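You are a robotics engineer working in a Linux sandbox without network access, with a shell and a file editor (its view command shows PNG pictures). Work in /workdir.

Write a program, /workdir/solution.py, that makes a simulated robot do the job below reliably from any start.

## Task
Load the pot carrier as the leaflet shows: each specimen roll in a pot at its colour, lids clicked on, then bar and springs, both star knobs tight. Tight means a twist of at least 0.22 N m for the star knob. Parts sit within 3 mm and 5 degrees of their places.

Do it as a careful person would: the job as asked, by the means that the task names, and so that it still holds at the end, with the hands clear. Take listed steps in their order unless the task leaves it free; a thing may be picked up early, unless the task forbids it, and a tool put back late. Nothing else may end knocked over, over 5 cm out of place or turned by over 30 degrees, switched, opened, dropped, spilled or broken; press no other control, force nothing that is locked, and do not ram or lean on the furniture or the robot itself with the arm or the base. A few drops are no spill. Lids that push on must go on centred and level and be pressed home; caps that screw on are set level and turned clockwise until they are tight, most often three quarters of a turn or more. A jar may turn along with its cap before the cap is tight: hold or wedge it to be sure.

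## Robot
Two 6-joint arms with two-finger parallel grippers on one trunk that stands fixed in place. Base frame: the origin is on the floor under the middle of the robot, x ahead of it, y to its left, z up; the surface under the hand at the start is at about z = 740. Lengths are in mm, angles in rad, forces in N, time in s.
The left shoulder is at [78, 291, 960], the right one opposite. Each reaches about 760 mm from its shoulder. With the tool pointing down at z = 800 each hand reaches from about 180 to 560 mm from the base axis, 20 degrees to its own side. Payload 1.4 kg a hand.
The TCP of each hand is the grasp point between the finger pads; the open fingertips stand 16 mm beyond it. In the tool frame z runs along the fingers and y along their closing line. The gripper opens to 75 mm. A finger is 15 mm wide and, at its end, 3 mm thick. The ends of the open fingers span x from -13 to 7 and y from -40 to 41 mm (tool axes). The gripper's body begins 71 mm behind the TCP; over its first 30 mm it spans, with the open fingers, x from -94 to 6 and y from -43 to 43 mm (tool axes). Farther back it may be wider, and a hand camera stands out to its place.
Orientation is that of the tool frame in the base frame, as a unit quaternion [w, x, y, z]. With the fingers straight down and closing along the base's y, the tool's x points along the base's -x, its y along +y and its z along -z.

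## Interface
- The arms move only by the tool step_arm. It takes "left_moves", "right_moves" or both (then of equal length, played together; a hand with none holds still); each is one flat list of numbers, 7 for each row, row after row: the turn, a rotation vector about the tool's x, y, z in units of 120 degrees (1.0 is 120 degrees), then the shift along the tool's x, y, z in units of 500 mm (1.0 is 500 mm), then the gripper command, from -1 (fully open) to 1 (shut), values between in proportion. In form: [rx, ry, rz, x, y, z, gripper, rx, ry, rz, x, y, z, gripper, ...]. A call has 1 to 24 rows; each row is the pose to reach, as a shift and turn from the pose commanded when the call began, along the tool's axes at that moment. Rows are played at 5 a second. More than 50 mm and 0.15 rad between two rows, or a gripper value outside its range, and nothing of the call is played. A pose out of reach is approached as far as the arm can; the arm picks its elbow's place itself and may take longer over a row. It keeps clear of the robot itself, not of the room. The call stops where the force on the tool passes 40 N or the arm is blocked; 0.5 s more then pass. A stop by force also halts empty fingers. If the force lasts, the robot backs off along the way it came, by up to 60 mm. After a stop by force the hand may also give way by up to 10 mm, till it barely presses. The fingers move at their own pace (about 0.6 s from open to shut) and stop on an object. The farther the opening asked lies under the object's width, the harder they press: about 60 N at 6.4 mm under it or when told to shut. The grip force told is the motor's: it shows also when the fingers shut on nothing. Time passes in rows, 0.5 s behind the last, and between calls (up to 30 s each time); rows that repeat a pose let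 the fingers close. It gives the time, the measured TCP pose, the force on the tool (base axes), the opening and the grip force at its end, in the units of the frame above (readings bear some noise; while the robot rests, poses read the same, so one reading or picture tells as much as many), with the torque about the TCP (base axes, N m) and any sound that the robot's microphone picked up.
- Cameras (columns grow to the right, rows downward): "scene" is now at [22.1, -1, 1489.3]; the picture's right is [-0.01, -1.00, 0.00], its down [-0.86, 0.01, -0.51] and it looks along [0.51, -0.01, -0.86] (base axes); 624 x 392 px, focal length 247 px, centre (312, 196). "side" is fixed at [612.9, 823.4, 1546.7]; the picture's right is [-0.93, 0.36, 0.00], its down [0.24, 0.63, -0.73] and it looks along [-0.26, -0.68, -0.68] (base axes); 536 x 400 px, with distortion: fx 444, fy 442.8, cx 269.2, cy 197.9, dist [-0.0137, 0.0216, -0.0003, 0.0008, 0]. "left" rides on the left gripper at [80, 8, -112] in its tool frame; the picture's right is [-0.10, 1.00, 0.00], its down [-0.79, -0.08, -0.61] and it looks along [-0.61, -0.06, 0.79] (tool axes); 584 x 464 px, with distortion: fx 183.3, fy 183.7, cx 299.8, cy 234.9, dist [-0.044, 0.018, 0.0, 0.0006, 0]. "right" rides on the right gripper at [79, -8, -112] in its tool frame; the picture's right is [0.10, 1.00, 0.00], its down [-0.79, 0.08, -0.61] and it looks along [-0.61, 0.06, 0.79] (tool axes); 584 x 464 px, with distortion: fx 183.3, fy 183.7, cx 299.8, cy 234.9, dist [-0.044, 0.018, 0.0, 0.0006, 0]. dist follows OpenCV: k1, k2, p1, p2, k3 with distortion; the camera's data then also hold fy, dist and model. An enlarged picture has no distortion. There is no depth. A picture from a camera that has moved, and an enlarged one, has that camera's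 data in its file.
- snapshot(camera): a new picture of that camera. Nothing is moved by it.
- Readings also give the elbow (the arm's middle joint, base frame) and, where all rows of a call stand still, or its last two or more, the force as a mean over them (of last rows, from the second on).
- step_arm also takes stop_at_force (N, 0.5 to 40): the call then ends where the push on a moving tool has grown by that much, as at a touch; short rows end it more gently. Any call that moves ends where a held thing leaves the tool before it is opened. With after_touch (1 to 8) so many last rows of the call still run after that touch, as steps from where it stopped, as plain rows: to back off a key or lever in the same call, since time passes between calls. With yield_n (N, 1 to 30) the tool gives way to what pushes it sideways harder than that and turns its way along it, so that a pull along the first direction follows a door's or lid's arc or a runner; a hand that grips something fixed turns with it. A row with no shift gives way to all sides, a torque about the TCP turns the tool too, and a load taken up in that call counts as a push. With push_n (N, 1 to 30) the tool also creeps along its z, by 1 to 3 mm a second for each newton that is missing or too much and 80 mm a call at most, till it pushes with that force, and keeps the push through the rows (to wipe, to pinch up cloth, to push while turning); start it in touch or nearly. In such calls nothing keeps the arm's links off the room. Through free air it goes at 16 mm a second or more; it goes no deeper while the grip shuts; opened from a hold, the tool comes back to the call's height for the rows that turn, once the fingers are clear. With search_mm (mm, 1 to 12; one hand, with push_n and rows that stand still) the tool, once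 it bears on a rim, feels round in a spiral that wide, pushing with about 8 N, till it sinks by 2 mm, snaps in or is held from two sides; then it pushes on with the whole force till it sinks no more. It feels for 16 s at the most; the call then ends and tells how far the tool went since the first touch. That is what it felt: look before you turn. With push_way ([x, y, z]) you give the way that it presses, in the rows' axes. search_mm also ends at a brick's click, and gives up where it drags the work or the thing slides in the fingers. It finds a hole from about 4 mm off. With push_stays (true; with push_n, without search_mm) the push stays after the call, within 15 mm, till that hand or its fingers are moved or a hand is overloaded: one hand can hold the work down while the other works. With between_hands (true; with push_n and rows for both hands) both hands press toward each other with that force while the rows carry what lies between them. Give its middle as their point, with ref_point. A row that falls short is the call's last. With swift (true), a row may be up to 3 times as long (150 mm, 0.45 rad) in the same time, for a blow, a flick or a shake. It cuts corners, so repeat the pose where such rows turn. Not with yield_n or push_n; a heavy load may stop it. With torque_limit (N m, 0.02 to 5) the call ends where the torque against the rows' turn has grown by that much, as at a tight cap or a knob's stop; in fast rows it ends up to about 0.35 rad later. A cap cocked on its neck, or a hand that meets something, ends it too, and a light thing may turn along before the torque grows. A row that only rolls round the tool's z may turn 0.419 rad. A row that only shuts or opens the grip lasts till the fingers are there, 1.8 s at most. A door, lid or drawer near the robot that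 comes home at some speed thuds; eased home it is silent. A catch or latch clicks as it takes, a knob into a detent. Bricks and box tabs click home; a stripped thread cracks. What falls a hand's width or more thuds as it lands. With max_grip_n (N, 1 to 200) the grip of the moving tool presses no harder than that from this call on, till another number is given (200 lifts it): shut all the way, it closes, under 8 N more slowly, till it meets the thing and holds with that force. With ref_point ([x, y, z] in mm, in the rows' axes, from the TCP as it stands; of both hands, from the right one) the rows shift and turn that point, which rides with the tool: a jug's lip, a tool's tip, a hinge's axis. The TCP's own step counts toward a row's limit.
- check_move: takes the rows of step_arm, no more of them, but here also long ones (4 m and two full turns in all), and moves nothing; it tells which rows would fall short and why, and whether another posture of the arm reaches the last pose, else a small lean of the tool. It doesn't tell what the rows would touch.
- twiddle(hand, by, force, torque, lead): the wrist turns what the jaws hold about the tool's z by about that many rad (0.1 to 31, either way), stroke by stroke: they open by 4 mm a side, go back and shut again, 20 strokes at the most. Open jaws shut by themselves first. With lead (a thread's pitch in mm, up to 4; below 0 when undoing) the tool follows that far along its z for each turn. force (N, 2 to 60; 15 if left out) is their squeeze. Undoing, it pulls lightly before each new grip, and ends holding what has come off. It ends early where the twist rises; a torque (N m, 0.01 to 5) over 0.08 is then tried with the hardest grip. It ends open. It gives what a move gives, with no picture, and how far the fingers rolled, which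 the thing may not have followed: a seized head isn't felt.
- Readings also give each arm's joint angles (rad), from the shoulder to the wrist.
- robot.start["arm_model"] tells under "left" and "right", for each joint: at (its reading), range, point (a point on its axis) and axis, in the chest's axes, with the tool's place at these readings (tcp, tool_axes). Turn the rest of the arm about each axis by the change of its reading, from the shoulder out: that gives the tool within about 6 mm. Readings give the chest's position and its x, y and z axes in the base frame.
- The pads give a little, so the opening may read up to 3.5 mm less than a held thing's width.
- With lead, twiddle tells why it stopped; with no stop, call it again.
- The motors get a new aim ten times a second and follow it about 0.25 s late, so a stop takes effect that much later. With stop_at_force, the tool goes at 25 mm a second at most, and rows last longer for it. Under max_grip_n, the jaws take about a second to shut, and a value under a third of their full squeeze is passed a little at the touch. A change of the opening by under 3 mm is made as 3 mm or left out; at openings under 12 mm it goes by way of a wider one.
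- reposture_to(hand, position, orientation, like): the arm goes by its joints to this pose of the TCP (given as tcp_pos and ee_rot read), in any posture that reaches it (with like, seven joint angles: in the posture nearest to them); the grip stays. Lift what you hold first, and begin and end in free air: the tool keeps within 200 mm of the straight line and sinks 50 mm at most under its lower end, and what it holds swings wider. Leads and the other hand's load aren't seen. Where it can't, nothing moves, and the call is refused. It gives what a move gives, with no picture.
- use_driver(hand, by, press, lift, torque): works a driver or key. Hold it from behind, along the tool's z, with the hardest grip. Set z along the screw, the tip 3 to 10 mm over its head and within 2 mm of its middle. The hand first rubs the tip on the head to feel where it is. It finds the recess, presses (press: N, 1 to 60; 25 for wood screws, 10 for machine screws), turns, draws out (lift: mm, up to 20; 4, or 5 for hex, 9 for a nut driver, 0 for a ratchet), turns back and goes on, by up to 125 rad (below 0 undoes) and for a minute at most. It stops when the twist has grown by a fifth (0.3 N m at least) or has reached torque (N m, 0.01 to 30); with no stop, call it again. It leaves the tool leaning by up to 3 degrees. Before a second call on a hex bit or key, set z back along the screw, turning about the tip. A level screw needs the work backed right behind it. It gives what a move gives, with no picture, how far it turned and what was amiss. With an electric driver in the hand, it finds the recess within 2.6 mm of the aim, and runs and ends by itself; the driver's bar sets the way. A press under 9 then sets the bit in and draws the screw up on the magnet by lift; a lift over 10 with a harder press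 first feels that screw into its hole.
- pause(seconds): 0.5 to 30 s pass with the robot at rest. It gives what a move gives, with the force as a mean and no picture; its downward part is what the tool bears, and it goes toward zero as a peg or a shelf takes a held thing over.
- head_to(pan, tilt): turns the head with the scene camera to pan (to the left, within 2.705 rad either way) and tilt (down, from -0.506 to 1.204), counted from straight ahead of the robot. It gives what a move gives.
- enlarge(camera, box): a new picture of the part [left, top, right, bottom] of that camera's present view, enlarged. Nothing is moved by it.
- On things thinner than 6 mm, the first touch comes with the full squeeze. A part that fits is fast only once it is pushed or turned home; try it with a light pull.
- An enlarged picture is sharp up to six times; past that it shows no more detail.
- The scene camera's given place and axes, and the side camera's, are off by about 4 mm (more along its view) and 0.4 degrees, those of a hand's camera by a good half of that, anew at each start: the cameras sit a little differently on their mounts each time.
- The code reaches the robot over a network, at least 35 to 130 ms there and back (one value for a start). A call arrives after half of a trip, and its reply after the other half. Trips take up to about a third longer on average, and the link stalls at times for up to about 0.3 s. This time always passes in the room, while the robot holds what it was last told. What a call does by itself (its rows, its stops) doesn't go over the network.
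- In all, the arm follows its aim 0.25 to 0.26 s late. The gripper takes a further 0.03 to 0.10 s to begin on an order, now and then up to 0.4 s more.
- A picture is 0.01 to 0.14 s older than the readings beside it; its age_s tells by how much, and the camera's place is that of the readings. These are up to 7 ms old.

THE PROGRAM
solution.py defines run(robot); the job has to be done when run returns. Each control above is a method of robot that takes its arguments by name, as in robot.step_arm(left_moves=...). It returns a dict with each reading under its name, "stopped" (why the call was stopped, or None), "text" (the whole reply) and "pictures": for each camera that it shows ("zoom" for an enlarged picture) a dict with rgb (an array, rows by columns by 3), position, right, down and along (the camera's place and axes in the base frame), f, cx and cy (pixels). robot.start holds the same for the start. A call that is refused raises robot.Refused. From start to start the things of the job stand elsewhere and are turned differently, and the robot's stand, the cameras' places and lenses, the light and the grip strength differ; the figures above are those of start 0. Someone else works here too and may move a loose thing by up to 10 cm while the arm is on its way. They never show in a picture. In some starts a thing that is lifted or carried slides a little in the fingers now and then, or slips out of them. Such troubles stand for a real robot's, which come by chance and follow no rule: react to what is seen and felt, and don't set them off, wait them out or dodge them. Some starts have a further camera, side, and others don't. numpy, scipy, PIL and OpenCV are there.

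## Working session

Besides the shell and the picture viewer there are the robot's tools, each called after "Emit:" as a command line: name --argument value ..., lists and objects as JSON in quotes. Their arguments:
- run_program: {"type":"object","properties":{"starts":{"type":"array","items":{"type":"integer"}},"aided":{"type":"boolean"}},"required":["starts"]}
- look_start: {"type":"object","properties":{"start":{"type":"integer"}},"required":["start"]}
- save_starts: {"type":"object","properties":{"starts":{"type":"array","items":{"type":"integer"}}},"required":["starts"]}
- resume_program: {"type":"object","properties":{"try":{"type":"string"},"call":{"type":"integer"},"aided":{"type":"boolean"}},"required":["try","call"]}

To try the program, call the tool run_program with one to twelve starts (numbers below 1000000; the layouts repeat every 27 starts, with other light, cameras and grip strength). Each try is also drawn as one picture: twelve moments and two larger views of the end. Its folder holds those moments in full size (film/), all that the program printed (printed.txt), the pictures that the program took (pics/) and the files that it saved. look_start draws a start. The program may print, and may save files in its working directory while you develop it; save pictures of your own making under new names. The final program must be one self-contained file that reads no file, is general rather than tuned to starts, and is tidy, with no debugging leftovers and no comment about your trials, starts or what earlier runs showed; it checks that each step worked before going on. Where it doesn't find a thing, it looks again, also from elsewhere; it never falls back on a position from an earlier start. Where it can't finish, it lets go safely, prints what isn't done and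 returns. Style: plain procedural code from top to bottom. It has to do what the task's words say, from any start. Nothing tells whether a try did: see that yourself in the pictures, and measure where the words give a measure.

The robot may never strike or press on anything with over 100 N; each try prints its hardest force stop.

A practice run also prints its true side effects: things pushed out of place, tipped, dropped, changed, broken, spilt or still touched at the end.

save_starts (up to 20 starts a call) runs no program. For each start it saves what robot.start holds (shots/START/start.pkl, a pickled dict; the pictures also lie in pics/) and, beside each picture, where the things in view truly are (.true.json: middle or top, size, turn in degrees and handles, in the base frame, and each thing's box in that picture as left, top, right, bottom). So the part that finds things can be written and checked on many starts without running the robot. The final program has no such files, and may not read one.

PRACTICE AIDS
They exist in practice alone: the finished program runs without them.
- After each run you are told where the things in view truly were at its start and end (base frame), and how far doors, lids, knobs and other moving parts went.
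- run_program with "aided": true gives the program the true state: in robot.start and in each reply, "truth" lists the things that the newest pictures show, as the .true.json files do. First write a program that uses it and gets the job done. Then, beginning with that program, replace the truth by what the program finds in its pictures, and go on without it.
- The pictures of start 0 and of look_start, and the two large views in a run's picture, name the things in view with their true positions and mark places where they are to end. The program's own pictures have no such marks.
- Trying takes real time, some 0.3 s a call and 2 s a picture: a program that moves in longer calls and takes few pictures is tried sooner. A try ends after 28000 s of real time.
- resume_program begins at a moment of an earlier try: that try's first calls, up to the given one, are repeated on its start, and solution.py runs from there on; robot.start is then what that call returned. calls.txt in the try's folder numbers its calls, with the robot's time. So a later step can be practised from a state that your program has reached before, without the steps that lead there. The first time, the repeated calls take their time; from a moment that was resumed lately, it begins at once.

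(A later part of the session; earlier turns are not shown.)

```bash
cd /workdir && cat src/a_geometry.py src/f_motion.py
```

```text
import itertools

import cv2
import numpy as np
from scipy.sparse import csr_matrix
from scipy.sparse.csgraph import dijkstra
from scipy.spatial import KDTree
from scipy.spatial.transform import Rotation

cv2.setNumThreads(1)


def require(condition, trouble):
    """Break off the present step unless a condition holds."""
    if not condition:
        raise RuntimeError(trouble)


# ----------------------------------------------------------------------------
# Frames and arm kinematics (mm, rad)
# ----------------------------------------------------------------------------

SIDE = {"left": 1, "right": -1}
TABLE = 740.0
UP = np.array([0.0, 0.0, 1.0])
POINT_DOWN = np.diag([-1.0, 1.0, -1.0])
LINKS = np.array([[20, 0, 0], [0, 0, 264], [245, 0, 60], [0, 0, -74.07], [0, 0, 0], [-44, 0, -166.23]])
JOINT_AXES = (2, 1, 1, 1, 0, 2)
JOINT_LOW = np.array([-2.5, -1.536, -1.536, -3.107, -1.536, -2.059])
JOINT_HIGH = np.array([2.5, 2.059, 1.483, -0.035, 1.536, 2.059])


def turn(axis, angle):
    c, s = np.cos(angle), np.sin(angle)
    if axis == 0:
        return np.array([[1, 0, 0], [0, c, -s], [0, s, c]])
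    if axis == 1:
        return np.array([[c, 0, s], [0, 1, 0], [-s, 0, c]])
    return np.array([[c, -s, 0], [s, c, 0], [0, 0, 1]])


def pose(rotation=np.eye(3), position=(0, 0, 0)):
    result = np.eye(4)
    result[:3, :3], result[:3, 3] = rotation, position
    return result


def shift(x=0.0, y=0.0, z=0.0):
    return pose(position=(x, y, z))


def inverse(frame):
    return pose(frame[:3, :3].T, -frame[:3, :3].T @ frame[:3, 3])


def apply(frame, points):
    return np.asarray(points, float) @ frame[:3, :3].T + frame[:3, 3]


def unit(vector):
    return vector / (np.linalg.norm(vector, axis=-1, keepdims=True) + 1e-12)


def rotation_of(vector):
    return cv2.Rodrigues(np.array(vector, float))[0]


def vector_of(rotation):
    return Rotation.from_matrix(rotation).as_rotvec()


def small_pose(values):
    return pose(rotation_of(values[3:]), values[:3])


def wrap(angle):
    return (angle + np.pi) % (2 * np.pi) - np.pi


def poses_between(first, second, step, angle=0.12):
    """Poses on the straight way from first to second, at most step mm and this angle apart."""
    twist, way = vector_of(first[:3, :3].T @ second[:3, :3]), second[:3, 3] - first[:3, 3]
    count = max(1, int(np.ceil(max(np.linalg.norm(way) / step, np.linalg.norm(twist) / angle))))
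    return [pose(second[:3, :3] @ rotation_of(-left * twist), second[:3, 3] - left * way) for left in np.arange(count)[::-1] / count]


def shoulder(hand):
    return np.array([60.0, 300.0 * SIDE[hand], 960.0])


def distance_from(hand, point):
    """How far a place is from the upright axis of an arm."""
    return np.linalg.norm(point[:2] - shoulder(hand)[:2])


def nearer_hand(point):
    return min(SIDE, key=lambda hand: distance_from(hand, point))


def bearing(hand, point):
    """Direction in which the arm has to swing to point at a place."""
    return np.arctan2(point[1] - shoulder(hand)[1], point[0] - shoulder(hand)[0])


def chain(hand, q):
    """Tool pose, and a point on and the direction of each joint's axis."""
    point, rotation, points, axes = shoulder(hand), np.eye(3), [], []
    for angle, axis, link in zip(q, JOINT_AXES, LINKS):
        points.append(point)
        axes.append(rotation[:, axis])
        rotation = rotation @ turn(axis, angle)
        point = point + rotation @ link
    return pose(rotation @ POINT_DOWN, point), np.array(points), np.array(axes)


def forward(hand, q):
    return chain(hand, q)[0]


def solve_joints(hand, tool):
    """Joint angles for a tool pose, or None where the arm is too short."""
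    rotation = tool[:3, :3] @ POINT_DOWN
    wrist = tool[:3, 3] - rotation @ LINKS[5] - shoulder(hand)
    yaw = np.arctan2(wrist[1], wrist[0])
    local = turn(2, -yaw) @ rotation
    pitch = np.arctan2(local[0, 2], local[2, 2])
    reach = turn(2, -yaw) @ wrist - turn(1, pitch) @ LINKS[3] - LINKS[0]
    upper, lower = LINKS[1, 2], np.hypot(LINKS[2, 0], LINKS[2, 2])
    cosine = (reach @ reach - upper**2 - lower**2) / (2 * upper * lower)
    if abs(cosine) > 1:
        return None
    bend = np.arccos(cosine)
    lift = np.arctan2(reach[0], reach[2]) - np.arctan2(lower * np.sin(bend), upper + lower * np.cos(bend))
    elbow = bend - np.arctan2(LINKS[2, 0], LINKS[2, 2])
    swing = -np.arcsin(np.clip(local[1, 2], -1, 1))
    return np.array([yaw, lift, elbow, pitch - lift - elbow, swing, np.arctan2(local[1, 0], local[1, 1])])


def joint_room(q):
    """Angle left before the nearest joint stop; negative beyond it."""
    return -1.0 if q is None else float(np.min(np.minimum(q - JOINT_LOW, JOINT_HIGH - q)))


def hand_pose(position, yaw, lean=0.0, cant=0.0):
    """Tool pointing down, leaning about its closing line towards yaw, canted about the line it faces along."""
    return pose(turn(2, yaw) @ turn(0, cant) @ turn(1, -lean) @ POINT_DOWN, position)


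def gravity_torques(tool, points, axes, load):
    """Torque (N m) that the links' weight and a load (kg) put on each joint."""
    centres = np.array([(points[1] + points[2]) / 2, (points[2] + points[3]) / 2, points[3], points[4],
                        apply(tool, [-34, 0, -96]), tool[:3, 3]])
    masses = np.array([1.2, 1.0, 0.35, 0.35, 0.75, load])
    carried = masses * (np.array([1, 2, 3, 4, 5, 5]) >= np.arange(6)[:, None])
    lever = carried @ centres - carried.sum(1)[:, None] * points
    return 9.81e-3 * (axes[:, 1] * lever[:, 0] - axes[:, 0] * lever[:, 1])


# ----------------------------------------------------------------------------
# Moving and looking
# ----------------------------------------------------------------------------

LAG = np.radians([0.18, 0.3, 0.25, 0.2, 0.15, 0.12]) + BACKLASH  # friction holds each joint this far behind its aim
STIFFNESS = np.array([80, 80, 80, 10, 10, 10.0])  # N m per rad
WRIST_TORQUE = 0.85  # N m; a wrist joint that has to hold much more counts as blocked
WIDEST = 75.0
HEAD_TILT = 0.97

link = {}  # the robot, the last reply with readings, and the number of snaps heard


def read_joints(reply, hand):
    angles, side = reply[hand + "_joint angles"], SIDE[hand]
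    q = np.array([-side * angles[0], angles[1], angles[3] - np.pi / 2, angles[4] - np.pi / 2,
                  side * (angles[5] - np.pi / 2), side * angles[6]])
    finer = solve_joints(hand, pose(forward(hand, q)[:3, :3], reply[hand + "_tcp_pos"]))
    return q if finer is None else finer


def take_in(reply):
    link["reply"] = reply
    link["snaps"] += any(line.startswith("heard") and ("snap" in line or "click" in line) for line in reply["text"].splitlines())
    for hand in SIDE:
        q = read_joints(reply, hand)
        if np.abs(q - arms[hand]["read"]).max() > 0.0008:
            note_joints(hand, q)
        arms[hand]["opening"] = reply[hand + "_gripper_width"]
    return reply


def connect(robot):
    link.update(robot=robot, reply=robot.start, snaps=0)
    for hand in SIDE:
        q, opening = read_joints(robot.start, hand), robot.start[hand + "_gripper_width"]
        arms[hand] = {"read": q, "q": q, "goal": q, "aim": forward(hand, q), "sag": np.zeros(6), "way": np.zeros(6),
                      "opening": opening, "asked": WIDEST, "load": 0.0}
        HAND_CAMERA[hand] = inverse(forward(hand, q)) @ make_view(hand, robot.start["pictures"][hand])["pose"]
    start_belief()


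def motor_angles(hand, q):
    """The angles that the motors have to read for the joints to stand truly at q."""
    return q - joint_errors(hand, q)[0] - value((hand, "play"))


def joints_now(hand):
    return arms[hand]["q"] + joint_errors(hand, arms[hand]["q"])[0] + value((hand, "play"))


def send(hand, aims, **options):
    """Play commanded tool poses; returns the last reply."""
    arm = arms[hand]
    aims = [step for first, second in zip([arm["aim"], *aims], aims) for step in poses_between(first, second, 45, 0.14)]
    for first in range(0, len(aims), 24):
        steps = [inverse(arm["aim"]) @ aim for aim in aims[first:first + 24]]
        rows = [[*vector_of(step[:3, :3]) / np.radians(120), *step[:3, 3] / 500, 1 - 2 * arm["asked"] / WIDEST] for step in steps]
        reply = take_in(link["robot"].step_arm(**{hand + "_moves": np.ravel(rows).tolist()}, **options))
        arm["aim"] = aims[first:first + 24][-1]
        if DEBUG: trace(hand, len(rows), options, reply)
        if reply["stopped"]:
            arm.update(aim=forward(hand, arm["read"]), goal=arm["q"], sag=np.zeros(6), way=np.zeros(6))
            break
    return reply


def levers(hand, q):
    """Joint torques per unit of force (N) and of torque (N m) that the pads exert."""
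    tool, points, axes = chain(hand, q)
    return np.hstack([np.cross(axes, apply(tool, [0, 0, PAD]) - points) / 1000, axes])


def give(hand, q, push):
    """How far the aims must lie beyond the joints to bear the load and push down, aslant if the wrist is too weak."""
    per_newton = levers(hand, q)[:, :3]
    slant = np.zeros(2)
    if push * np.abs(per_newton[3:5, 2]).max() > WRIST_TORQUE:
        slant = np.linalg.lstsq(per_newton[3:5, :2], per_newton[3:5, 2])[0] * (push - WRIST_TORQUE / np.abs(per_newton[3:5, 2]).max())
    return per_newton @ [*slant, 9.81 * arms[hand]["load"] - push] / STIFFNESS


def drive(hand, path, free=True, push=0.0):
    """Take the motors through these angles, pushing down with a force; in free air their sag is learnt anew."""
    arm, aims, last = arms[hand], [], arms[hand]["q"] if free else arms[hand]["goal"]
    for goal in path:
        arm["way"] = np.clip(arm["way"] + 4 * (goal - last) / LAG, -1, 1)
        aims.append(forward(hand, goal + arm["sag"] + LAG * arm["way"] + give(hand, goal, push)))
        last = goal
    arm["goal"] = last
    reply = send(hand, [*aims, aims[-1]])
    behind = [goal - arm["read"] for goal in path if abs(goal[0] - arm["read"][0]) > 0.012]
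    if free and behind and not reply["stopped"]:
        arm["q"] = arm["read"] + BACKLASH * np.sign(behind[-1])
    if free:
        arm["sag"] = arm["sag"] + 0.7 * np.clip(arm["goal"] - arm["q"], -0.06, 0.06)
    return reply


def glide(hand, corners, step=28):
    """Go through the air by straight stretches in joint angles, easing in and out of each."""
    path, corners = [], [joints_now(hand), *corners]
    for first, second in zip(corners, corners[1:]):
        if np.abs(second - first).max() > 0.01:
            shares = np.linspace(0, 1, len(between(first, second, step)) + 3)[1:]
            path += [motor_angles(hand, first + (second - first) * (share - 0.1 * np.sin(2 * np.pi * share))) for share in [*shares, 1]]
    require(not (path and drive(hand, path)["stopped"]), f"the {hand} arm was stopped on its way")


def follow(hand, tools, free=True, push=0.0):
    """Take the tool through these poses, as far as it can reach."""
    path = itertools.takewhile(lambda q: joint_room(q) > -0.1, (joints_for(hand, tool) for tool in tools))
    return drive(hand, [motor_angles(hand, q) for q in path] or [arms[hand]["q"]], free, push)


def slide(hand, tool, step=6, free=True, push=0.0):
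    """Move the tool in a straight line to a pose."""
    start = where(hand) if free else tool_pose(hand, arms[hand]["goal"] + joints_now(hand) - arms[hand]["q"])
    return follow(hand, poses_between(start, tool, step, 0.06), free, push)


def miss(hand, tool):
    """How far (mm) the pads are from where they would be at this pose; a turn counts a little."""
    error = inverse(tool @ shift(z=PAD)) @ where(hand) @ shift(z=PAD)
    return np.linalg.norm([*error[:3, 3], *(40 * vector_of(error[:3, :3]))])


def settle(hand, tool, tolerance=0.7):
    """Move to a pose nearby, and correct until the readings agree with it."""
    for attempt in range(7):
        if miss(hand, tool) < tolerance * (1 + 0.12 * attempt):
            break
        slide(hand, tool)
    if DEBUG: log('   settle', attempt, round(miss(hand, tool), 2))


def set_grip(hand, opening, **options):
    arms[hand]["asked"] = opening
    return send(hand, [arms[hand]["aim"]] * (6 if options else 3), **options)


def picture(camera, box=None):
    """A new picture, or an enlarged part of one."""
    if box is None:
        view = make_view(camera, link["robot"].snapshot(camera=camera)["pictures"][camera])
    else:
        view = make_view(camera, link["robot"].enlarge(camera=camera, box=[float(edge) for edge in box])["pictures"]["zoom"])
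    if camera in SIDE:
        q = solve_joints(camera, view["pose"] @ inverse(HAND_CAMERA[camera]))
        if q is not None and np.abs(q - arms[camera]["read"]).max() < 0.02:
            note_joints(camera, q)
    if DEBUG: record(view)
    return view


def box_around(view, places, radius):
    """The part of a picture, shaped like the whole, that shows these places; None if enlarging would gain little."""
    points = np.vstack([circle(radius, 0, count=12) + place for place in places])
    pixels = to_pixels(view, apply(inverse(camera_frame(view)[0]), points))
    low, high = np.clip(pixels.min(0), 0, view["size"]), np.clip(pixels.max(0), 0, view["size"])
    size = view["size"] * max(np.max((high - low) / view["size"]), 1 / 6)
    corner = np.clip((low + high - size) / 2, 0, view["size"] - size)
    return [*corner, *(corner + size)] if size[0] < 0.75 * view["size"][0] else None


def look(hand, places, radius):
    """Fit the known parts to a hand's picture, then to an enlarged one of these places; returns how well each shows."""
    view = picture(hand)
    support = fit_view(view, list(things))
    if DEBUG: show(view)
    box = box_around(view, places, radius)
    if box is not None:
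        view = picture(hand, box)
        closer = fit_view(view, list(things))
        if DEBUG: show(view)
        support = {name: closer[name] if closer[name][0] > 0.8 * support[name][0] else support[name] for name in support}
    if DEBUG: log('   look', view['number'], {n: tuple(np.round(s, 2).tolist()) for n, s in support.items() if s[0] > .3 and (s[1] < .6 or min(np.linalg.norm(where(n)[:3, 3] - p) for p in places) < 70)})
    return support


def turn_head(pan):
    if np.abs(np.array(link["reply"]["head pan, tilt"]) - [pan, HEAD_TILT]).max() > 0.03:
        take_in(link["robot"].head_to(pan=float(pan), tilt=HEAD_TILT))


def look_from_head(places, radius):
    """Fit the known parts to an enlarged picture of these places from the head; returns it, and how well each part shows."""
    turn_head(np.arctan2(*where("carrier")[1::-1, 3]))
    view = picture("scene", box_around(picture("scene"), places, radius))
    support = fit_view(view, list(things))
    if DEBUG: show(view); log('   head', view['number'], {n: tuple(np.round(s, 2).tolist()) for n, s in support.items() if s[0] > .15 and (s[1] < .6 or things[n]['parent'] in SIDE)})
    return view, support


def travel(hand, q):
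    """Go to these joint angles by a way that is clear of all that stands on the bench."""
    require(q is not None, f"the {hand} hand cannot get there")
    price, corners = plan_way(hand, joints_now(hand), q, max(arms[hand]["opening"], arms[hand]["asked"]))
    if DEBUG: log('   way', round(price, 2), corners and [forward(hand, c)[:3, 3].round().tolist() for c in corners])
    require(corners, f"the {hand} hand has no clear way")
    glide(hand, corners[1:])


def carry(hand, q):
    """Take a load to these joint angles, low over the bench if there is such a way."""
    way = None if q is None else plan_low_way(hand, tool_pose(hand, q))
    if DEBUG: log('   low way', way and [int(t[2, 3] - TABLE) for t in way[::3]])
    if way is None:
        travel(hand, q)
    else:
        require(not follow(hand, way)["stopped"], f"the {hand} arm was stopped on its way")
```

```bash
cd /workdir && cat src/b_models.py src/e_plan.py | head -c 29000
```

```text
# ----------------------------------------------------------------------------
# Shapes of the parts and of the gripper
# ----------------------------------------------------------------------------

COLOURS = ("red", "yellow", "green", "blue")
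PLATE_TOP, RING_TOP, POST_SHOULDER, POST_TOP = 12.0, 30.0, 98.0, 144.0
ROLL_SEAT, LID_SEAT = 4.0, 71.0  # over the pot's foot
BAR_SEAT, SPRING_SEAT, KNOB_SEAT, THREAD_START = 99.0, 113.0, 133.5, 139.0  # over the bench
RING_X = (-108.0, -36.0, 36.0, 108.0)
POST_X = (-165.0, 165.0)
LABEL_Y = -42.0
SIZE = {  # radius, height
    "pot": (23.0, 80.0), "roll": (15.4, 63.0), "lid": (27.0, 16.0),
    "spring": (8.6, 20.0), "knob": (17.5, 25.0), "bar": (14.0, 14.0),
}
TILTS = {  # degrees from upright at which a part can come to rest
    "pot": (0, 90, 180), "roll": (0, 90), "lid": (0, 90, 180), "spring": (0, 90), "knob": (0, 60, 90, 180), "bar": (0,),
}
HAND_CAMERA = {}


def circle(radius, z, x=0.0, y=0.0, count=48):
    angles = np.arange(count) * 2 * np.pi / count
    return np.c_[x + radius * np.cos(angles), y + radius * np.sin(angles), np.full(count, float(z))]


def lathe(profile, x=0.0, y=0.0):
    return np.vstack([circle(radius, z, x, y) for radius, z in profile])


def block(*axes):
    return np.array(list(itertools.product(*axes)), float)


def shape(points, channel, sign=1, error=0.15, covers=()):
    """A convex outline; sign tells if the channel is higher inside (1), or may be higher on either side (0)."""
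    return {"points": points, "channel": channel, "sign": sign, "error": error, "covers": covers,
            "flat": np.ptp(points[:, 2]) == 0}


def shapes_of(kind, colours):
    """The outlines by which a part is seen, in its own frame; the first is the one that it is searched by."""
    if kind == "carrier":
        labels = [block((x - 20, x + 20), (LABEL_Y - 7, LABEL_Y + 7), [PLATE_TOP + 0.1]) for x in RING_X]
        post = [(4, POST_SHOULDER), (4, POST_TOP - 1.3), (2.7, POST_TOP)]
        return ([shape(label, colour) for label, colour in zip(labels, colours)]
                + [shape(circle(4.35, 14, x, y), "dark", 1, 0.3) for x in (-172, 172) for y in (-41, 28)]
                + [shape(circle(radius, 29.7, x), "dark", 0, 0.3) for x in RING_X for radius in (25.2, 28.8)]
                + [shape(lathe(post, x), "dark", 0, 0.2) for x in POST_X])
    if kind == "fingertips":
        tip = np.array([[5.4, 37.45, 16], [6.1, 40.2, 15.9], [-7.1, 37.65, 16.8], [-31.3, 38.5, -10], [1.3, 47.3, 0]])
        return [shape(tip * [1, side, 1], "dark") for side in (-1, 1)]
    if kind == "bar":
        return ([shape(block((-182, 182), (-14, 14), (0, 14)), "red")]
                + [shape(circle(5, 14, x), "dark") for x in POST_X])
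    if kind == "pot":
        return [shape(circle(20.2, 79.3), "dark"), shape(lathe([(22.3, 0), (22.9, 0.7), (22.9, 79.3), (22.3, 80)]), "dark", 0, 0.3)]
    if kind == "lid":
        return [shape(lathe([(27, 0.7), (27, 14.6), (25.8, 16)]), "teal")]
    if kind == "roll":
        return [shape(lathe([(15.6, 0), (15.6, 63)]), "pale " + colours[0], 1, 0.6)]
    if kind == "spring":
        return [shape(lathe([(8.6, 1.6), (8.6, 18.4)]), "yellow", 1, 0.3)]
    return [shape(lathe([(15.6, 12.3), (16.8, 13.8), (16.8, 23.7), (15.7, 25)]), "dark", 1, 0.8),
            shape(lathe([(10.05, 0), (10.05, 12)]), "dark", covers=solids_of(kind)[1:])]


def solids_of(kind):
    """Upright cylinders (x, y, radius, bottom, top) and boxes (low corner, high corner) that fill a part."""
    if kind == "carrier":
        return ([(x, 0, 29, PLATE_TOP, RING_TOP) for x in RING_X]
                + [(x, 0, 7, PLATE_TOP, POST_SHOULDER) for x in POST_X]
                + [(x, 0, 4, POST_SHOULDER, POST_TOP) for x in POST_X] + [((-185, -55, 0), (185, 38, PLATE_TOP))])
    if kind == "fingertips":
        return []
    if kind == "bar":
        return [((-182, -14, 0), (182, 14, 14))]
    if kind == "knob":
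        return [(0, 0, 10, 0, 12), (0, 0, 18, 12, 25)]
    return [(0, 0, SIZE[kind][0], 0, SIZE[kind][1])]


def corners_of(solid, swell=0.0):
    """Points that span a solid, swollen to all sides."""
    if len(solid) == 2:
        return block(*[(low - swell, high + swell) for low, high in zip(*solid)])
    x, y, radius, bottom, top = solid
    return lathe([(radius + swell, bottom - swell), (radius + swell, top + swell)], x, y)


def solid_distance(solid, points):
    """Signed distance of points from a solid, all in the solid's frame."""
    if len(solid) == 2:
        beyond = np.maximum(solid[0] - points, points - solid[1])
    else:
        x, y, radius, bottom, top = solid
        beyond = np.stack([np.hypot(points[..., 0] - x, points[..., 1] - y) - radius,
                           np.maximum(bottom - points[..., 2], points[..., 2] - top)], -1)
    return np.sqrt(np.square(np.maximum(beyond, 0)).sum(-1)) + np.minimum(beyond.max(-1), 0)


def on_bench(place, yaw=0.0):
    return pose(turn(2, yaw), [place[0], place[1], TABLE])


def resting(kind, place, yaw=0.0, tilt=0):
    """The pose of a part on the bench with its middle over a place, its top tilted by so many degrees towards yaw."""
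    frame = pose(turn(2, yaw) @ turn(1, np.radians(tilt))) @ shift(z=-SIZE[kind][1] / 2)
    lowest = min(apply(frame, corners_of(solid))[:, 2].min() for solid in solids_of(kind))
    return shift(place[0], place[1], TABLE - lowest) @ frame


def at_rest(kind, frame):
    """The pose on the bench that a part takes when it is let go in this one."""
    tilt = min(TILTS[kind], key=lambda tilt: abs(np.cos(np.radians(tilt)) - frame[2, 2]))
    heading = frame[:2, 2 if tilt % 180 else 0]
    return resting(kind, apply(frame, [0, 0, SIZE[kind][1] / 2]), np.arctan2(heading[1], heading[0]), tilt)


# Sections of a finger: tool z, least and greatest tool x, thickness.
FINGER = np.array([[16, -7, 6, 3], [0, -22, 6, 9], [-10, -31, 7, 14], [-30, -47, 7, 21],
                   [-42, -62, 7, 23], [-50, -94, 7, 24], [-66, -94, 7, 24]], float)


def gripper_pieces(opening):
    """Convex pieces of the fingers and the gripper's body, in the tool frame."""
    pieces = [block((-94, 6), (-44, 44), (-86, -60)), lathe([(30, -80), (30, -200)], -44)]
    for side in (-1, 1):
        sections = [block((low, high), (side * opening / 2, side * (opening / 2 + thick)), [z])
                    for z, low, high, thick in FINGER]
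        pieces += [np.vstack(pair) for pair in zip(sections, sections[1:])]
    return pieces


# ----------------------------------------------------------------------------
# Planning: which hand takes a part how, and by which way it travels
# ----------------------------------------------------------------------------

MARGINS = (2, 4.5, 8, 14)  # clearances (mm) that are told apart
CROWDING = (np.inf, 3.0, 1.0, 0.3, 12.0)  # price of coming nearer than each; the last is for touching clutter
STRAIGHT = -np.arctan2(LINKS[2, 0], LINKS[2, 2])  # elbow angle of the stretched arm
PAD = 10.0  # parts are held this far beyond the TCP
BACK_OFF = 42.0  # the open hand comes and goes by this much along its fingers
GRIP = {  # height of the pads on the part, opening of the hand, squeeze (N), mass (kg)
    "pot": (62.0, 60.0, 45, 0.16), "roll": (55.0, 46.0, 15, 0.005), "lid": (10.5, 67.0, 30, 0.02),
    "spring": (12.0, 32.0, 15, 0.008), "knob": (18.5, 50.0, 50, 0.015), "bar": (10.0, 40.0, 60, 0.38),
}
OUTWARD, ANY_LEAN = range(0, 80, 5), range(-50, 80, 5)  # degrees by which the fingers may lean away from the robot
FINGERTIP = block((-7, 6), (-3, 3), [16.5])
ROBOT_BODY = [((-200, -420, 0), (135, 420, 130)), (60, 300, 62, 0, 240), (60, -300, 62, 0, 240)]

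failed_grips = {}  # per part: the hands and leans with which taking it went wrong


def note_clutter(heights):
    """Keep a map of foreign things for each margin; what has not been seen may hide something as high as a pot."""
    fine = cv2.resize(np.nan_to_num(heights, nan=SIZE["pot"][1]).astype(np.uint8), None, fx=CELL, fy=CELL, interpolation=cv2.INTER_NEAREST)
    room["clutter"] = np.array([np.zeros_like(fine)] + [cv2.dilate(fine, np.ones((2 * int(margin) + 5,) * 2, np.uint8))
                                                        for margin in MARGINS[1:]] + [cv2.dilate(fine, np.ones((5, 5), np.uint8))])


def relief(*without):
    """Height maps (1 mm cells) of all that stands on the bench, one for each margin."""
    maps = room["clutter"].copy()
    solids = [(shift(z=TABLE), solid) for solid in ROBOT_BODY]
    solids += [(where(name), solid) for name in things if name not in without and things[name]["parent"] not in SIDE
               for solid in things[name]["solids"]]
    for layer, margin in zip(maps, MARGINS):
        drawn = np.zeros_like(layer)
        for corners in sorted((apply(frame, corners_of(solid, margin)) for frame, solid in solids), key=lambda c: c[:, 2].max()):
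            hull = cv2.convexHull((8 * (corners[:, :2] - BENCH[0, 0]))[:, ::-1].round().astype(np.int32))
            cv2.fillConvexPoly(drawn, hull, int(np.clip(round(corners[:, 2].max() - TABLE), 0, 255)), shift=3)
        np.maximum(layer, drawn, out=layer)
    return maps


def skin(low, high, spacing):
    """Points on the faces of a box."""
    points = block(*[np.linspace(a, b, int(np.ceil((b - a) / spacing)) + 1) for a, b in zip(low, high)])
    return points[np.any(np.isclose(points, low) | np.isclose(points, high), 1)]


def hand_points(hand, opening):
    """Points on the fingers, and on the body, wrist and camera of a hand, in its tool frame."""
    finger = []
    for z in (16, 11, 6, 0, -7, -14, -22, -30, -38, -46, -52, -62):
        low, high, thick = (np.interp(-z, -FINGER[:, 0], FINGER[:, column]) for column in (1, 2, 3))
        ring = skin((low, 0, z - 1), (high, thick, z + 1), 7 if z > -25 else 11)
        finger.append(ring[np.isclose(ring[:, 2], z + 1) & (np.isclose(ring[:, 0], low) | np.isclose(ring[:, 0], high)
                                                            | np.isclose(ring[:, 1], 0) | np.isclose(ring[:, 1], thick))] - UP)
    finger = np.vstack(finger) + [0, opening / 2, 0]
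    lens = np.array([89, 9 * SIDE[hand], -127])
    wrist = np.vstack([circle(radius, z, -44, count=14) for radius, z in ((33, -100), (33, -120), (50, -140), (55, -166), (45, -195))])
    stalk = np.vstack([skin(place - 9, place + 9, 18) for place in np.linspace([-5, 0, -135], lens, 6)])
    body = np.vstack([skin((-96, -45, -88), (8, 45, -60), 14), skin(lens - 19, lens + 19, 10), stalk, wrist])
    return np.vstack([finger, finger * [1, -1, 1], body])


def held_points(hand):
    """Points on whatever a hand holds, in its tool frame."""
    points = [np.zeros((0, 3))]
    for name, thing in things.items():
        if thing["parent"] == hand and thing["kind"] in SIZE:
            radius, height = SIZE[thing["kind"]]
            rings = [(r, z) for r in np.arange(radius, 0, -7) for z in (0, height)] + [(radius, z) for z in np.arange(10, height, 10)]
            surface = (skin(*thing["solids"][0], 7) if thing["kind"] == "bar"
                       else np.vstack([circle(r, z, count=int(r) + 1) for r, z in rings]))
            points.append(apply(inverse(where(hand)) @ where(name), surface))
    return np.vstack(points)


def cells_under(maps, points):
    """Where these points lie in a flattened height map."""
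    rows, columns = (np.clip(points[..., axis] - BENCH[0, 0, axis] + 0.5, 0, maps.shape[axis + 1] - 1).astype(np.int32) for axis in (0, 1))
    return rows * maps.shape[2] + columns


def crowding(maps, tools, points):
    """For each tool pose, the price of how near these points on the tool come to other things."""
    tools, price = np.asarray(tools, np.float32), np.zeros(len(tools))
    placed = points.astype(np.float32) @ tools[:, :3, :3].transpose(0, 2, 1) + tools[:, None, :3, 3]
    cells = cells_under(maps, placed)
    for layer, charge in zip(maps, CROWDING):
        hit = np.any(layer.ravel()[cells] > np.minimum(placed[..., 2] - TABLE, 255), 1)
        price[hit] = np.maximum(price[hit], charge)
    return price


def strain(hand, tool):
    """Price of a tool pose for the arm: it rises towards the joint stops and the stretched arm."""
    q = joints_for(hand, tool)
    spare = -1 if q is None else joint_room(q - value((hand, "offset")))
    if spare < 0.04 or q[2] < STRAIGHT + 0.16:
        return np.inf
    return 4 * max(0.3 - spare, 0) + 5 * max(STRAIGHT + 0.65 - q[2], 0)


def pinch(point, yaw, lean, cant=0.0):
    """The tool pose that has this point between its pads."""
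    return hand_pose(point, yaw, lean, cant) @ shift(z=-PAD)


def grip_prices(hand, maps, tools, opening, rise):
    """Price of coming to each of these poses along the fingers and of leaving it upwards (or the reverse)."""
    ways = np.array([[tool, tool @ shift(z=-BACK_OFF / 3), tool @ shift(z=-BACK_OFF / 1.5), tool @ shift(z=-BACK_OFF),
                      shift(z=rise / 2) @ tool, shift(z=rise) @ tool] for tool in tools])
    price = np.array([strain(hand, way[0]) for way in ways], float)
    for index in np.flatnonzero(np.isfinite(price)):
        price[index] = max(price[index], strain(hand, ways[index, 3]), strain(hand, ways[index, 5]))
    points = hand_points(hand, opening)
    for stage in range(ways.shape[1]):
        alive = np.flatnonzero(np.isfinite(price))
        if len(alive):
            price[alive] += crowding(maps, ways[alive, stage], points) * (0.5 if stage == 0 else 0.15)
    return price


def grip_pose(kind, frame, yaw, lean):
    """The tool pose for holding a round part: the fingers close square to its axis, and their tips stay off the bench."""
    if abs(frame[2, 2]) < 0.95:
        yaw += wrap(2 * (np.arctan2(frame[1, 2], frame[0, 2]) - yaw)) / 2
    tool = pinch(apply(frame, [0, 0, GRIP[kind][0]]), yaw, lean)
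    return shift(z=max(TABLE + 2.5 - apply(tool, FINGERTIP)[:, 2].min(), 0)) @ tool


def grips_at(maps, kind, frame, rise, hands=tuple(SIDE), leans=OUTWARD):
    """The ways to hold a round part in a pose: per hand and angle of the part in it, the least price, its yaw and its lean."""
    options, axis = {}, frame[:3, 2]
    for hand in hands:
        ahead = bearing(hand, frame[:3, 3])
        yaws = ahead + np.radians(np.arange(-108, 109, 12)) if abs(axis[2]) > 0.95 else np.arctan2(axis[1], axis[0]) + np.array([0, np.pi])
        for lean in np.radians(leans):
            prices = grip_prices(hand, maps, [grip_pose(kind, frame, yaw, lean) for yaw in yaws], GRIP[kind][1], rise)
            for yaw, price in zip(yaws, prices + 0.25 * wrap(yaws - ahead) ** 2 + 0.8 * lean**2):
                tilt = np.arctan2(axis @ turn(2, yaw)[:, 0], axis[2]) if axis[2] < 0.95 else 0
                key = hand, 5 * round(np.degrees(wrap(lean + tilt)) / 5)
                if price < options.get(key, (np.inf,))[0]:
                    options[key] = price, yaw, lean
    return options


def cheapest(options):
    return min(options.values(), default=(np.inf,))[0]


def best_carry(taking, leaving):
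    """The cheapest (price, hand, yaw and lean for taking, yaw and the part's tilt for leaving) that suits both ends."""
    both = [(price + leaving[hand, angle][0], hand, (yaw, lean), (leaving[hand, angle][1], angle - np.degrees(leaving[hand, angle][2])))
            for (hand, angle), (price, yaw, lean) in taking.items() if (hand, angle) in leaving]
    return min(both, default=(np.inf, None, None, None))


def stopovers(maps, kind, hands):
    """A few places among the parts, handy for these hands, with room to set down one more."""
    space = 4 * cv2.distanceTransform((maps[1:].max(0)[::4, ::4] == 0).astype(np.uint8), cv2.DIST_L2, 5)
    places, chosen = apply(where("carrier"), block(range(-390, 391, 30), range(-180, 61, 30), [0])), []
    free = sample_at(space, (places[:, 1::-1] - BENCH[0, 0, ::-1]) / 4)
    awkward = [sum((distance_from(hand, place) - 400) ** 2 for hand in hands) ** 0.5 for place in places] - 3 * np.minimum(free, 70)
    for index in np.argsort(awkward):
        if free[index] > SIZE[kind][0] + 16 and all(np.linalg.norm(places[index] - other) > 55 for other in chosen):
            chosen.append(places[index])
    return chosen[:6]


def plan_carry(name, goal, rise):
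    """How to take a round part towards its goal: price, hand, yaw and lean, and a pose to set it down in on the way (or None)."""
    kind, maps, fallen = things[name]["kind"], relief(name), tilt_of(name) > 18
    leans = ANY_LEAN if fallen else OUTWARD
    taking = {key: (price + 1.5 * sum(hand == key[0] and abs(lean - other) < 0.15 for hand, other in failed_grips.get(name, [])), yaw, lean)
              for key, (price, yaw, lean) in grips_at(maps, kind, where(name), 12, leans=leans).items()}
    leaving = {key: (price + 12 * max(lean - 0.65, 0), yaw, lean)  # at a great lean the camera sees little of the goal
               for key, (price, yaw, lean) in grips_at(maps, kind, pose(position=goal), rise).items()}
    plans = [(*best_carry(taking, leaving)[:3], None)]
    if taking and leaving and plans[0][0] > cheapest(taking) + cheapest(leaving) + 3.5:
        hands = {min(taking, key=taking.get)[0], min(leaving, key=leaving.get)[0]}
        for place in stopovers(maps, kind, hands):
            standing = grips_at(maps, kind, resting(kind, place), 12, hands, leans)
            stops = [(standing, best_carry(standing, leaving)[0])]
            for yaw in bearing(min(hands), place) + np.radians(range(0, 360, 90) if fallen else []):
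                lying = grips_at(maps, kind, resting(kind, place, yaw, 90), 12, hands, leans)
                stops.append((lying, min(best_carry(lying, leaving)[0], best_carry(lying, standing)[0] + stops[0][1] + 2) + 2))
            for options, onward in stops:
                price, hand, take, leave = best_carry(taking, options)
                plans.append((price + onward + 2, hand, take, leave and resting(kind, place, *leave)))
    return min(plans, key=lambda plan: plan[0])


def lifted(hand, tool, rise, back=0.0):
    """Joint angles for a tool pose raised, and drawn in towards the shoulder by at least this much, to stay in reach."""
    inward = unit((shoulder(hand) - tool[:3, 3])[:2])
    for distance in np.arange(back, 260, 10):
        moved = shift(*(distance * inward), rise) @ tool
        if np.isfinite(strain(hand, moved)):
            return joints_for(hand, moved)
    return None


def between(first, second, step):
    """Joint angles on the straight way from first to second, about step mm apart at the hand."""
    count = int(np.ceil(np.linalg.norm((second - first) * [520, 480, 400, 280, 250, 200]) / step)) + 1
    return np.linspace(first, second, count + 1)[1:]


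def plan_way(hand, start, goal, opening):
    """The corners, in joint angles, of a low way between two poses that keeps the hand and its load clear."""
    maps, points = relief(), np.vstack([hand_points(hand, opening), held_points(hand)])
    ends = [tool_pose(hand, q) for q in (start, goal)]
    best = np.inf, None
    least = min(end[2, 3] for end in ends)
    if not arms[hand]["load"]:  # an empty hand passes over any part, wherever that may have got to
        least = max(least, TABLE + 95 - min((points @ end[2, :3]).min() for end in ends))
    for back, level in itertools.product((0, 70, 140), np.arange(least, max(least + 1, 1140), 18)):
        corners = [q if level <= end[2, 3] and not back else lifted(hand, end, max(level - end[2, 3], 0), back)
                   for q, end in zip((start, goal), ends)]
        if any(corner is None for corner in corners):
            continue
        corners = [start, *corners, goal]
        price = level / 2000 + back / 500
        for number in (1, 0, 2):
            if price < best[0]:
                way = np.array([tool_pose(hand, q) for q in between(corners[number], corners[number + 1], 9)])
                from_ends = np.min([np.linalg.norm(way[:, :3, 3] - end[:3, 3], axis=1) for end in ends], 0)
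                charge = np.minimum(crowding(maps, way, points), 100) * np.clip(from_ends / 30, 0.02, 1)
                price += charge.max() * (4 if number == 1 else 1)
        best = min(best, (price, corners), key=lambda way: way[0])
    return best


def plan_low_way(hand, goal):
    """Tool poses that carry a load round other things rather than over them, so that it has not far to fall; or None."""
    start, maps = where(hand), relief()
    points, ends = np.vstack([hand_points(hand, arms[hand]["opening"]), held_points(hand)]), np.array([start[:2, 3], goal[:2, 3]])
    first, last = (turn(2, -bearing(hand, end[:3, 3])) @ end[:3, :3] for end in (start, goal))
    twist, tools = vector_of(first.T @ last), []
    places = np.vstack([ends, block(*[np.arange(low - 150, high + 150, 10) for low, high in np.sort(ends, 0).T])])
    for place in places:
        distances = np.linalg.norm(place - ends, axis=1) + 1e-6
        tool = pose(turn(2, bearing(hand, place)) @ first @ rotation_of(twist * distances[0] / distances.sum()), [*place, 0])
        placed, layer = apply(tool, points), maps[np.searchsorted((10, 20, 35), distances.min())]
        tools.append(shift(z=TABLE + np.max(np.maximum(layer.ravel()[cells_under(maps, placed)], 14) - placed[:, 2])) @ tool)
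    levels, depth = np.array(tools)[:, 2, 3], (places - where("carrier")[:2, 3]) @ where("carrier")[:2, 1]
    prices = 1 + (levels - levels.min()) / 10 + 8 * (depth < BENCH_FRONT + 15) + [strain(hand, tool) for tool in tools]
    pairs = KDTree(places).query_pairs(23, output_type="ndarray")
    costs = (np.linalg.norm(places[pairs[:, 0]] - places[pairs[:, 1]], axis=1) + 0.1) * prices[pairs].mean(1)
    totals, onward = dijkstra(csr_matrix((costs, pairs.T), shape=(len(places),) * 2), False, 1, True)
    if not np.isfinite(totals[0]):
        return None
    nodes = [0]
    while nodes[-1] != 1:
        nodes.append(onward[nodes[-1]])
    run = np.r_[0, np.cumsum(np.linalg.norm(np.diff(places[nodes], axis=0), axis=1))]
    needed = np.maximum(levels[nodes], np.r_[start[2, 3], np.zeros(len(nodes) - 2), goal[2, 3]])
    eased = np.max(needed - 1.5 * np.maximum(np.abs(run[:, None] - run) - 24, 0), 1)
    corners = [start, *[shift(z=level - levels[node]) @ tools[node] for node, level in zip(nodes, eased)], goal]
    way = [tool for pair in zip(corners, corners[1:]) for tool in poses_between(*pair, 12, 0.08)]
    return [*way, goal] if all(np.isfinite(strain(hand, tool)) for tool in way[1:]) else None


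def touch_options(maps, point, hands=tuple(SIDE)):
    """Prices, hands and tool poses for putting the shut fingertips on a point from above."""
    options = []
    for hand in hands:
        tools = []
        for tilt, roll in itertools.product(np.radians(np.arange(0, 66, 4)), np.radians([0, -45, 45, -80, 80])):
            rotation = turn(2, bearing(hand, point)) @ turn(1, -tilt) @ POINT_DOWN @ turn(2, roll)
            share = np.exp(-2 * (FINGERTIP - FINGERTIP.mean(0)) @ rotation[2])
            tools.append(pose(rotation, point - rotation @ (share @ FINGERTIP / share.sum())))
        prices = grip_prices(hand, maps, [shift(z=3) @ tool for tool in tools], 0, 20)
        options += [(price, hand, tool) for price, tool in zip(prices, tools) if np.isfinite(price)]
    return options


def plan_drag(name, limit):
    """How to draw a lid to where it can be taken: the hand, its pose on the lid, and the shift; None if no way is under a price."""
    maps, start = relief(name), where(name)[:3, 3]
    hand = nearer_hand(start)
    inward = np.r_[unit((shoulder(hand) - start)[:2]), 0]
    touches = touch_options(maps, start + 10 * inward + SIZE["lid"][1] * UP, [hand])
    rim, fingers, best = circle(SIZE["lid"][0], 1), hand_points(hand, 0), (limit - 2, None)
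    for angle, length in itertools.product(np.radians([0, 25, -25, 50, -50, 75, -75]), (40, 70, 100, 130)):
        way = np.outer(np.linspace(0.2, 1, 5), length * turn(2, angle) @ inward)
        price = 0.3 * abs(angle) + length / 200 + crowding(maps, [shift(*(start + step)) for step in way], rim).max()
        if touches and price < best[0]:
            moving = [touch + crowding(maps, [shift(*step) @ tool for step in way], fingers).max() + strain(hand, shift(*way[-1]) @ tool)
                      for touch, _, tool in touches]
            price += min(moving) + cheapest(grips_at(maps, "lid", on_bench(start + way[-1]), 12, [hand], range(10, 41, 5)))
            best = min(best, (price, (hand, touches[np.argmin(moving)][2], way[-1])), key=lambda plan: plan[0])
    if DEBUG: log('   drag plan', best[0], best[1] and best[1][2])
    return best[1]


def bar_grip(flip, lean):
    """The tool pose for taking the lying bar; its far finger keeps to the middle of the gap before the carrier."""
    frame = where("bar")
    frame = frame if frame[:3, 0] @ where("carrier")[:3, 0] > 0 else frame @ pose(turn(2, np.pi))
    gap = solid_distance(things["carrier"]["solids"][-1], apply(inverse(where("carrier")), frame[:3, 3])) - SIZE["bar"][0]
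    aside = max(GRIP["bar"][1] / 2 - SIZE["bar"][0] - max(gap - 3, 3) / 2, 0)
    return frame @ pinch([0, -aside, GRIP["bar"][0]], flip, lean)


def over_posts(height, cant, flip):
    """A pose of the bar on the posts' line, its top rolled towards the robot."""
    return where("carrier") @ shift(z=height) @ pose(turn(0, cant) @ turn(2, flip))


def plan_bar():
    """The hand, the way round and the lean by which the bar gets over the posts with the least cant."""
    lying, bare, best = relief(), relief("bar"), (np.inf, None)
    for layer, margin in zip(lying, MARGINS):
        layer[layer <= PLATE_TOP + margin + 1] = 0
    cants = np.radians(np.arange(0, 13))
    for hand, flip, lean in itertools.product(SIDE, (0, np.pi), np.radians(np.arange(-28, 45, 4))):
        grip = pinch(GRIP["bar"][0] * UP, 0, lean)
        taking = grip_prices(hand, lying, [bar_grip(flip, lean)], GRIP["bar"][1], 12)[0]
        leaving = grip_prices(hand, bare, [over_posts(BAR_SEAT, cant, flip) @ grip for cant in cants], GRIP["bar"][1], POST_TOP + 4 - BAR_SEAT)
        price = taking + leaving + 30 * cants + 2 * lean**2
        best = min(best, (price.min(), (hand, flip, lean, cants[price.argmin()])), key=lambda plan: plan[0])
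    if DEBUG: log('bar plan', round(best[0], 2), best[1] and (best[1][0], np.degrees(best[1][1:])))
    require(best[1], "the bar is out of reach")
    return best[1]


def easy_run(prices, limit):
    """The first and the last index of the run of prices under a limit that holds the lowest."""
    first = last = prices.argmin()
    while first > 0 and prices[first - 1] < limit:
        first -= 1
    while last < len(prices) - 1 and prices[last + 1] < limit:
        last += 1
    return first, last


def plan_strokes(name):
    """The hand and the lean that can turn a knob on its post farthest, and the least and the greatest yaw."""
    maps, point, plans = relief(name), where(name)[:3, 3] + GRIP["knob"][0] * UP, []
    for hand, lean in itertools.product(SIDE, np.radians(np.arange(0, 66, 5))):
        yaws = bearing(hand, point) + np.radians(np.arange(-108, 109, 9))
        prices = grip_prices(hand, maps, [pinch(point, yaw, lean) for yaw in yaws], GRIP["knob"][1], 8)
        if np.isfinite(prices.min()):
            first, last = easy_run(prices, max(prices.min() + 0.7, 1.2))
            plans.append((prices.min() + lean - (yaws[last] - yaws[first]), hand, lean, yaws[first], yaws[last]))
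    require(plans, f"the {name} is out of reach")
    if DEBUG: log('stroke plan', round(min(plans)[0], 2), min(plans)[1], np.degrees(min(plans)[2:]))
    return min(plans)[1:]
```

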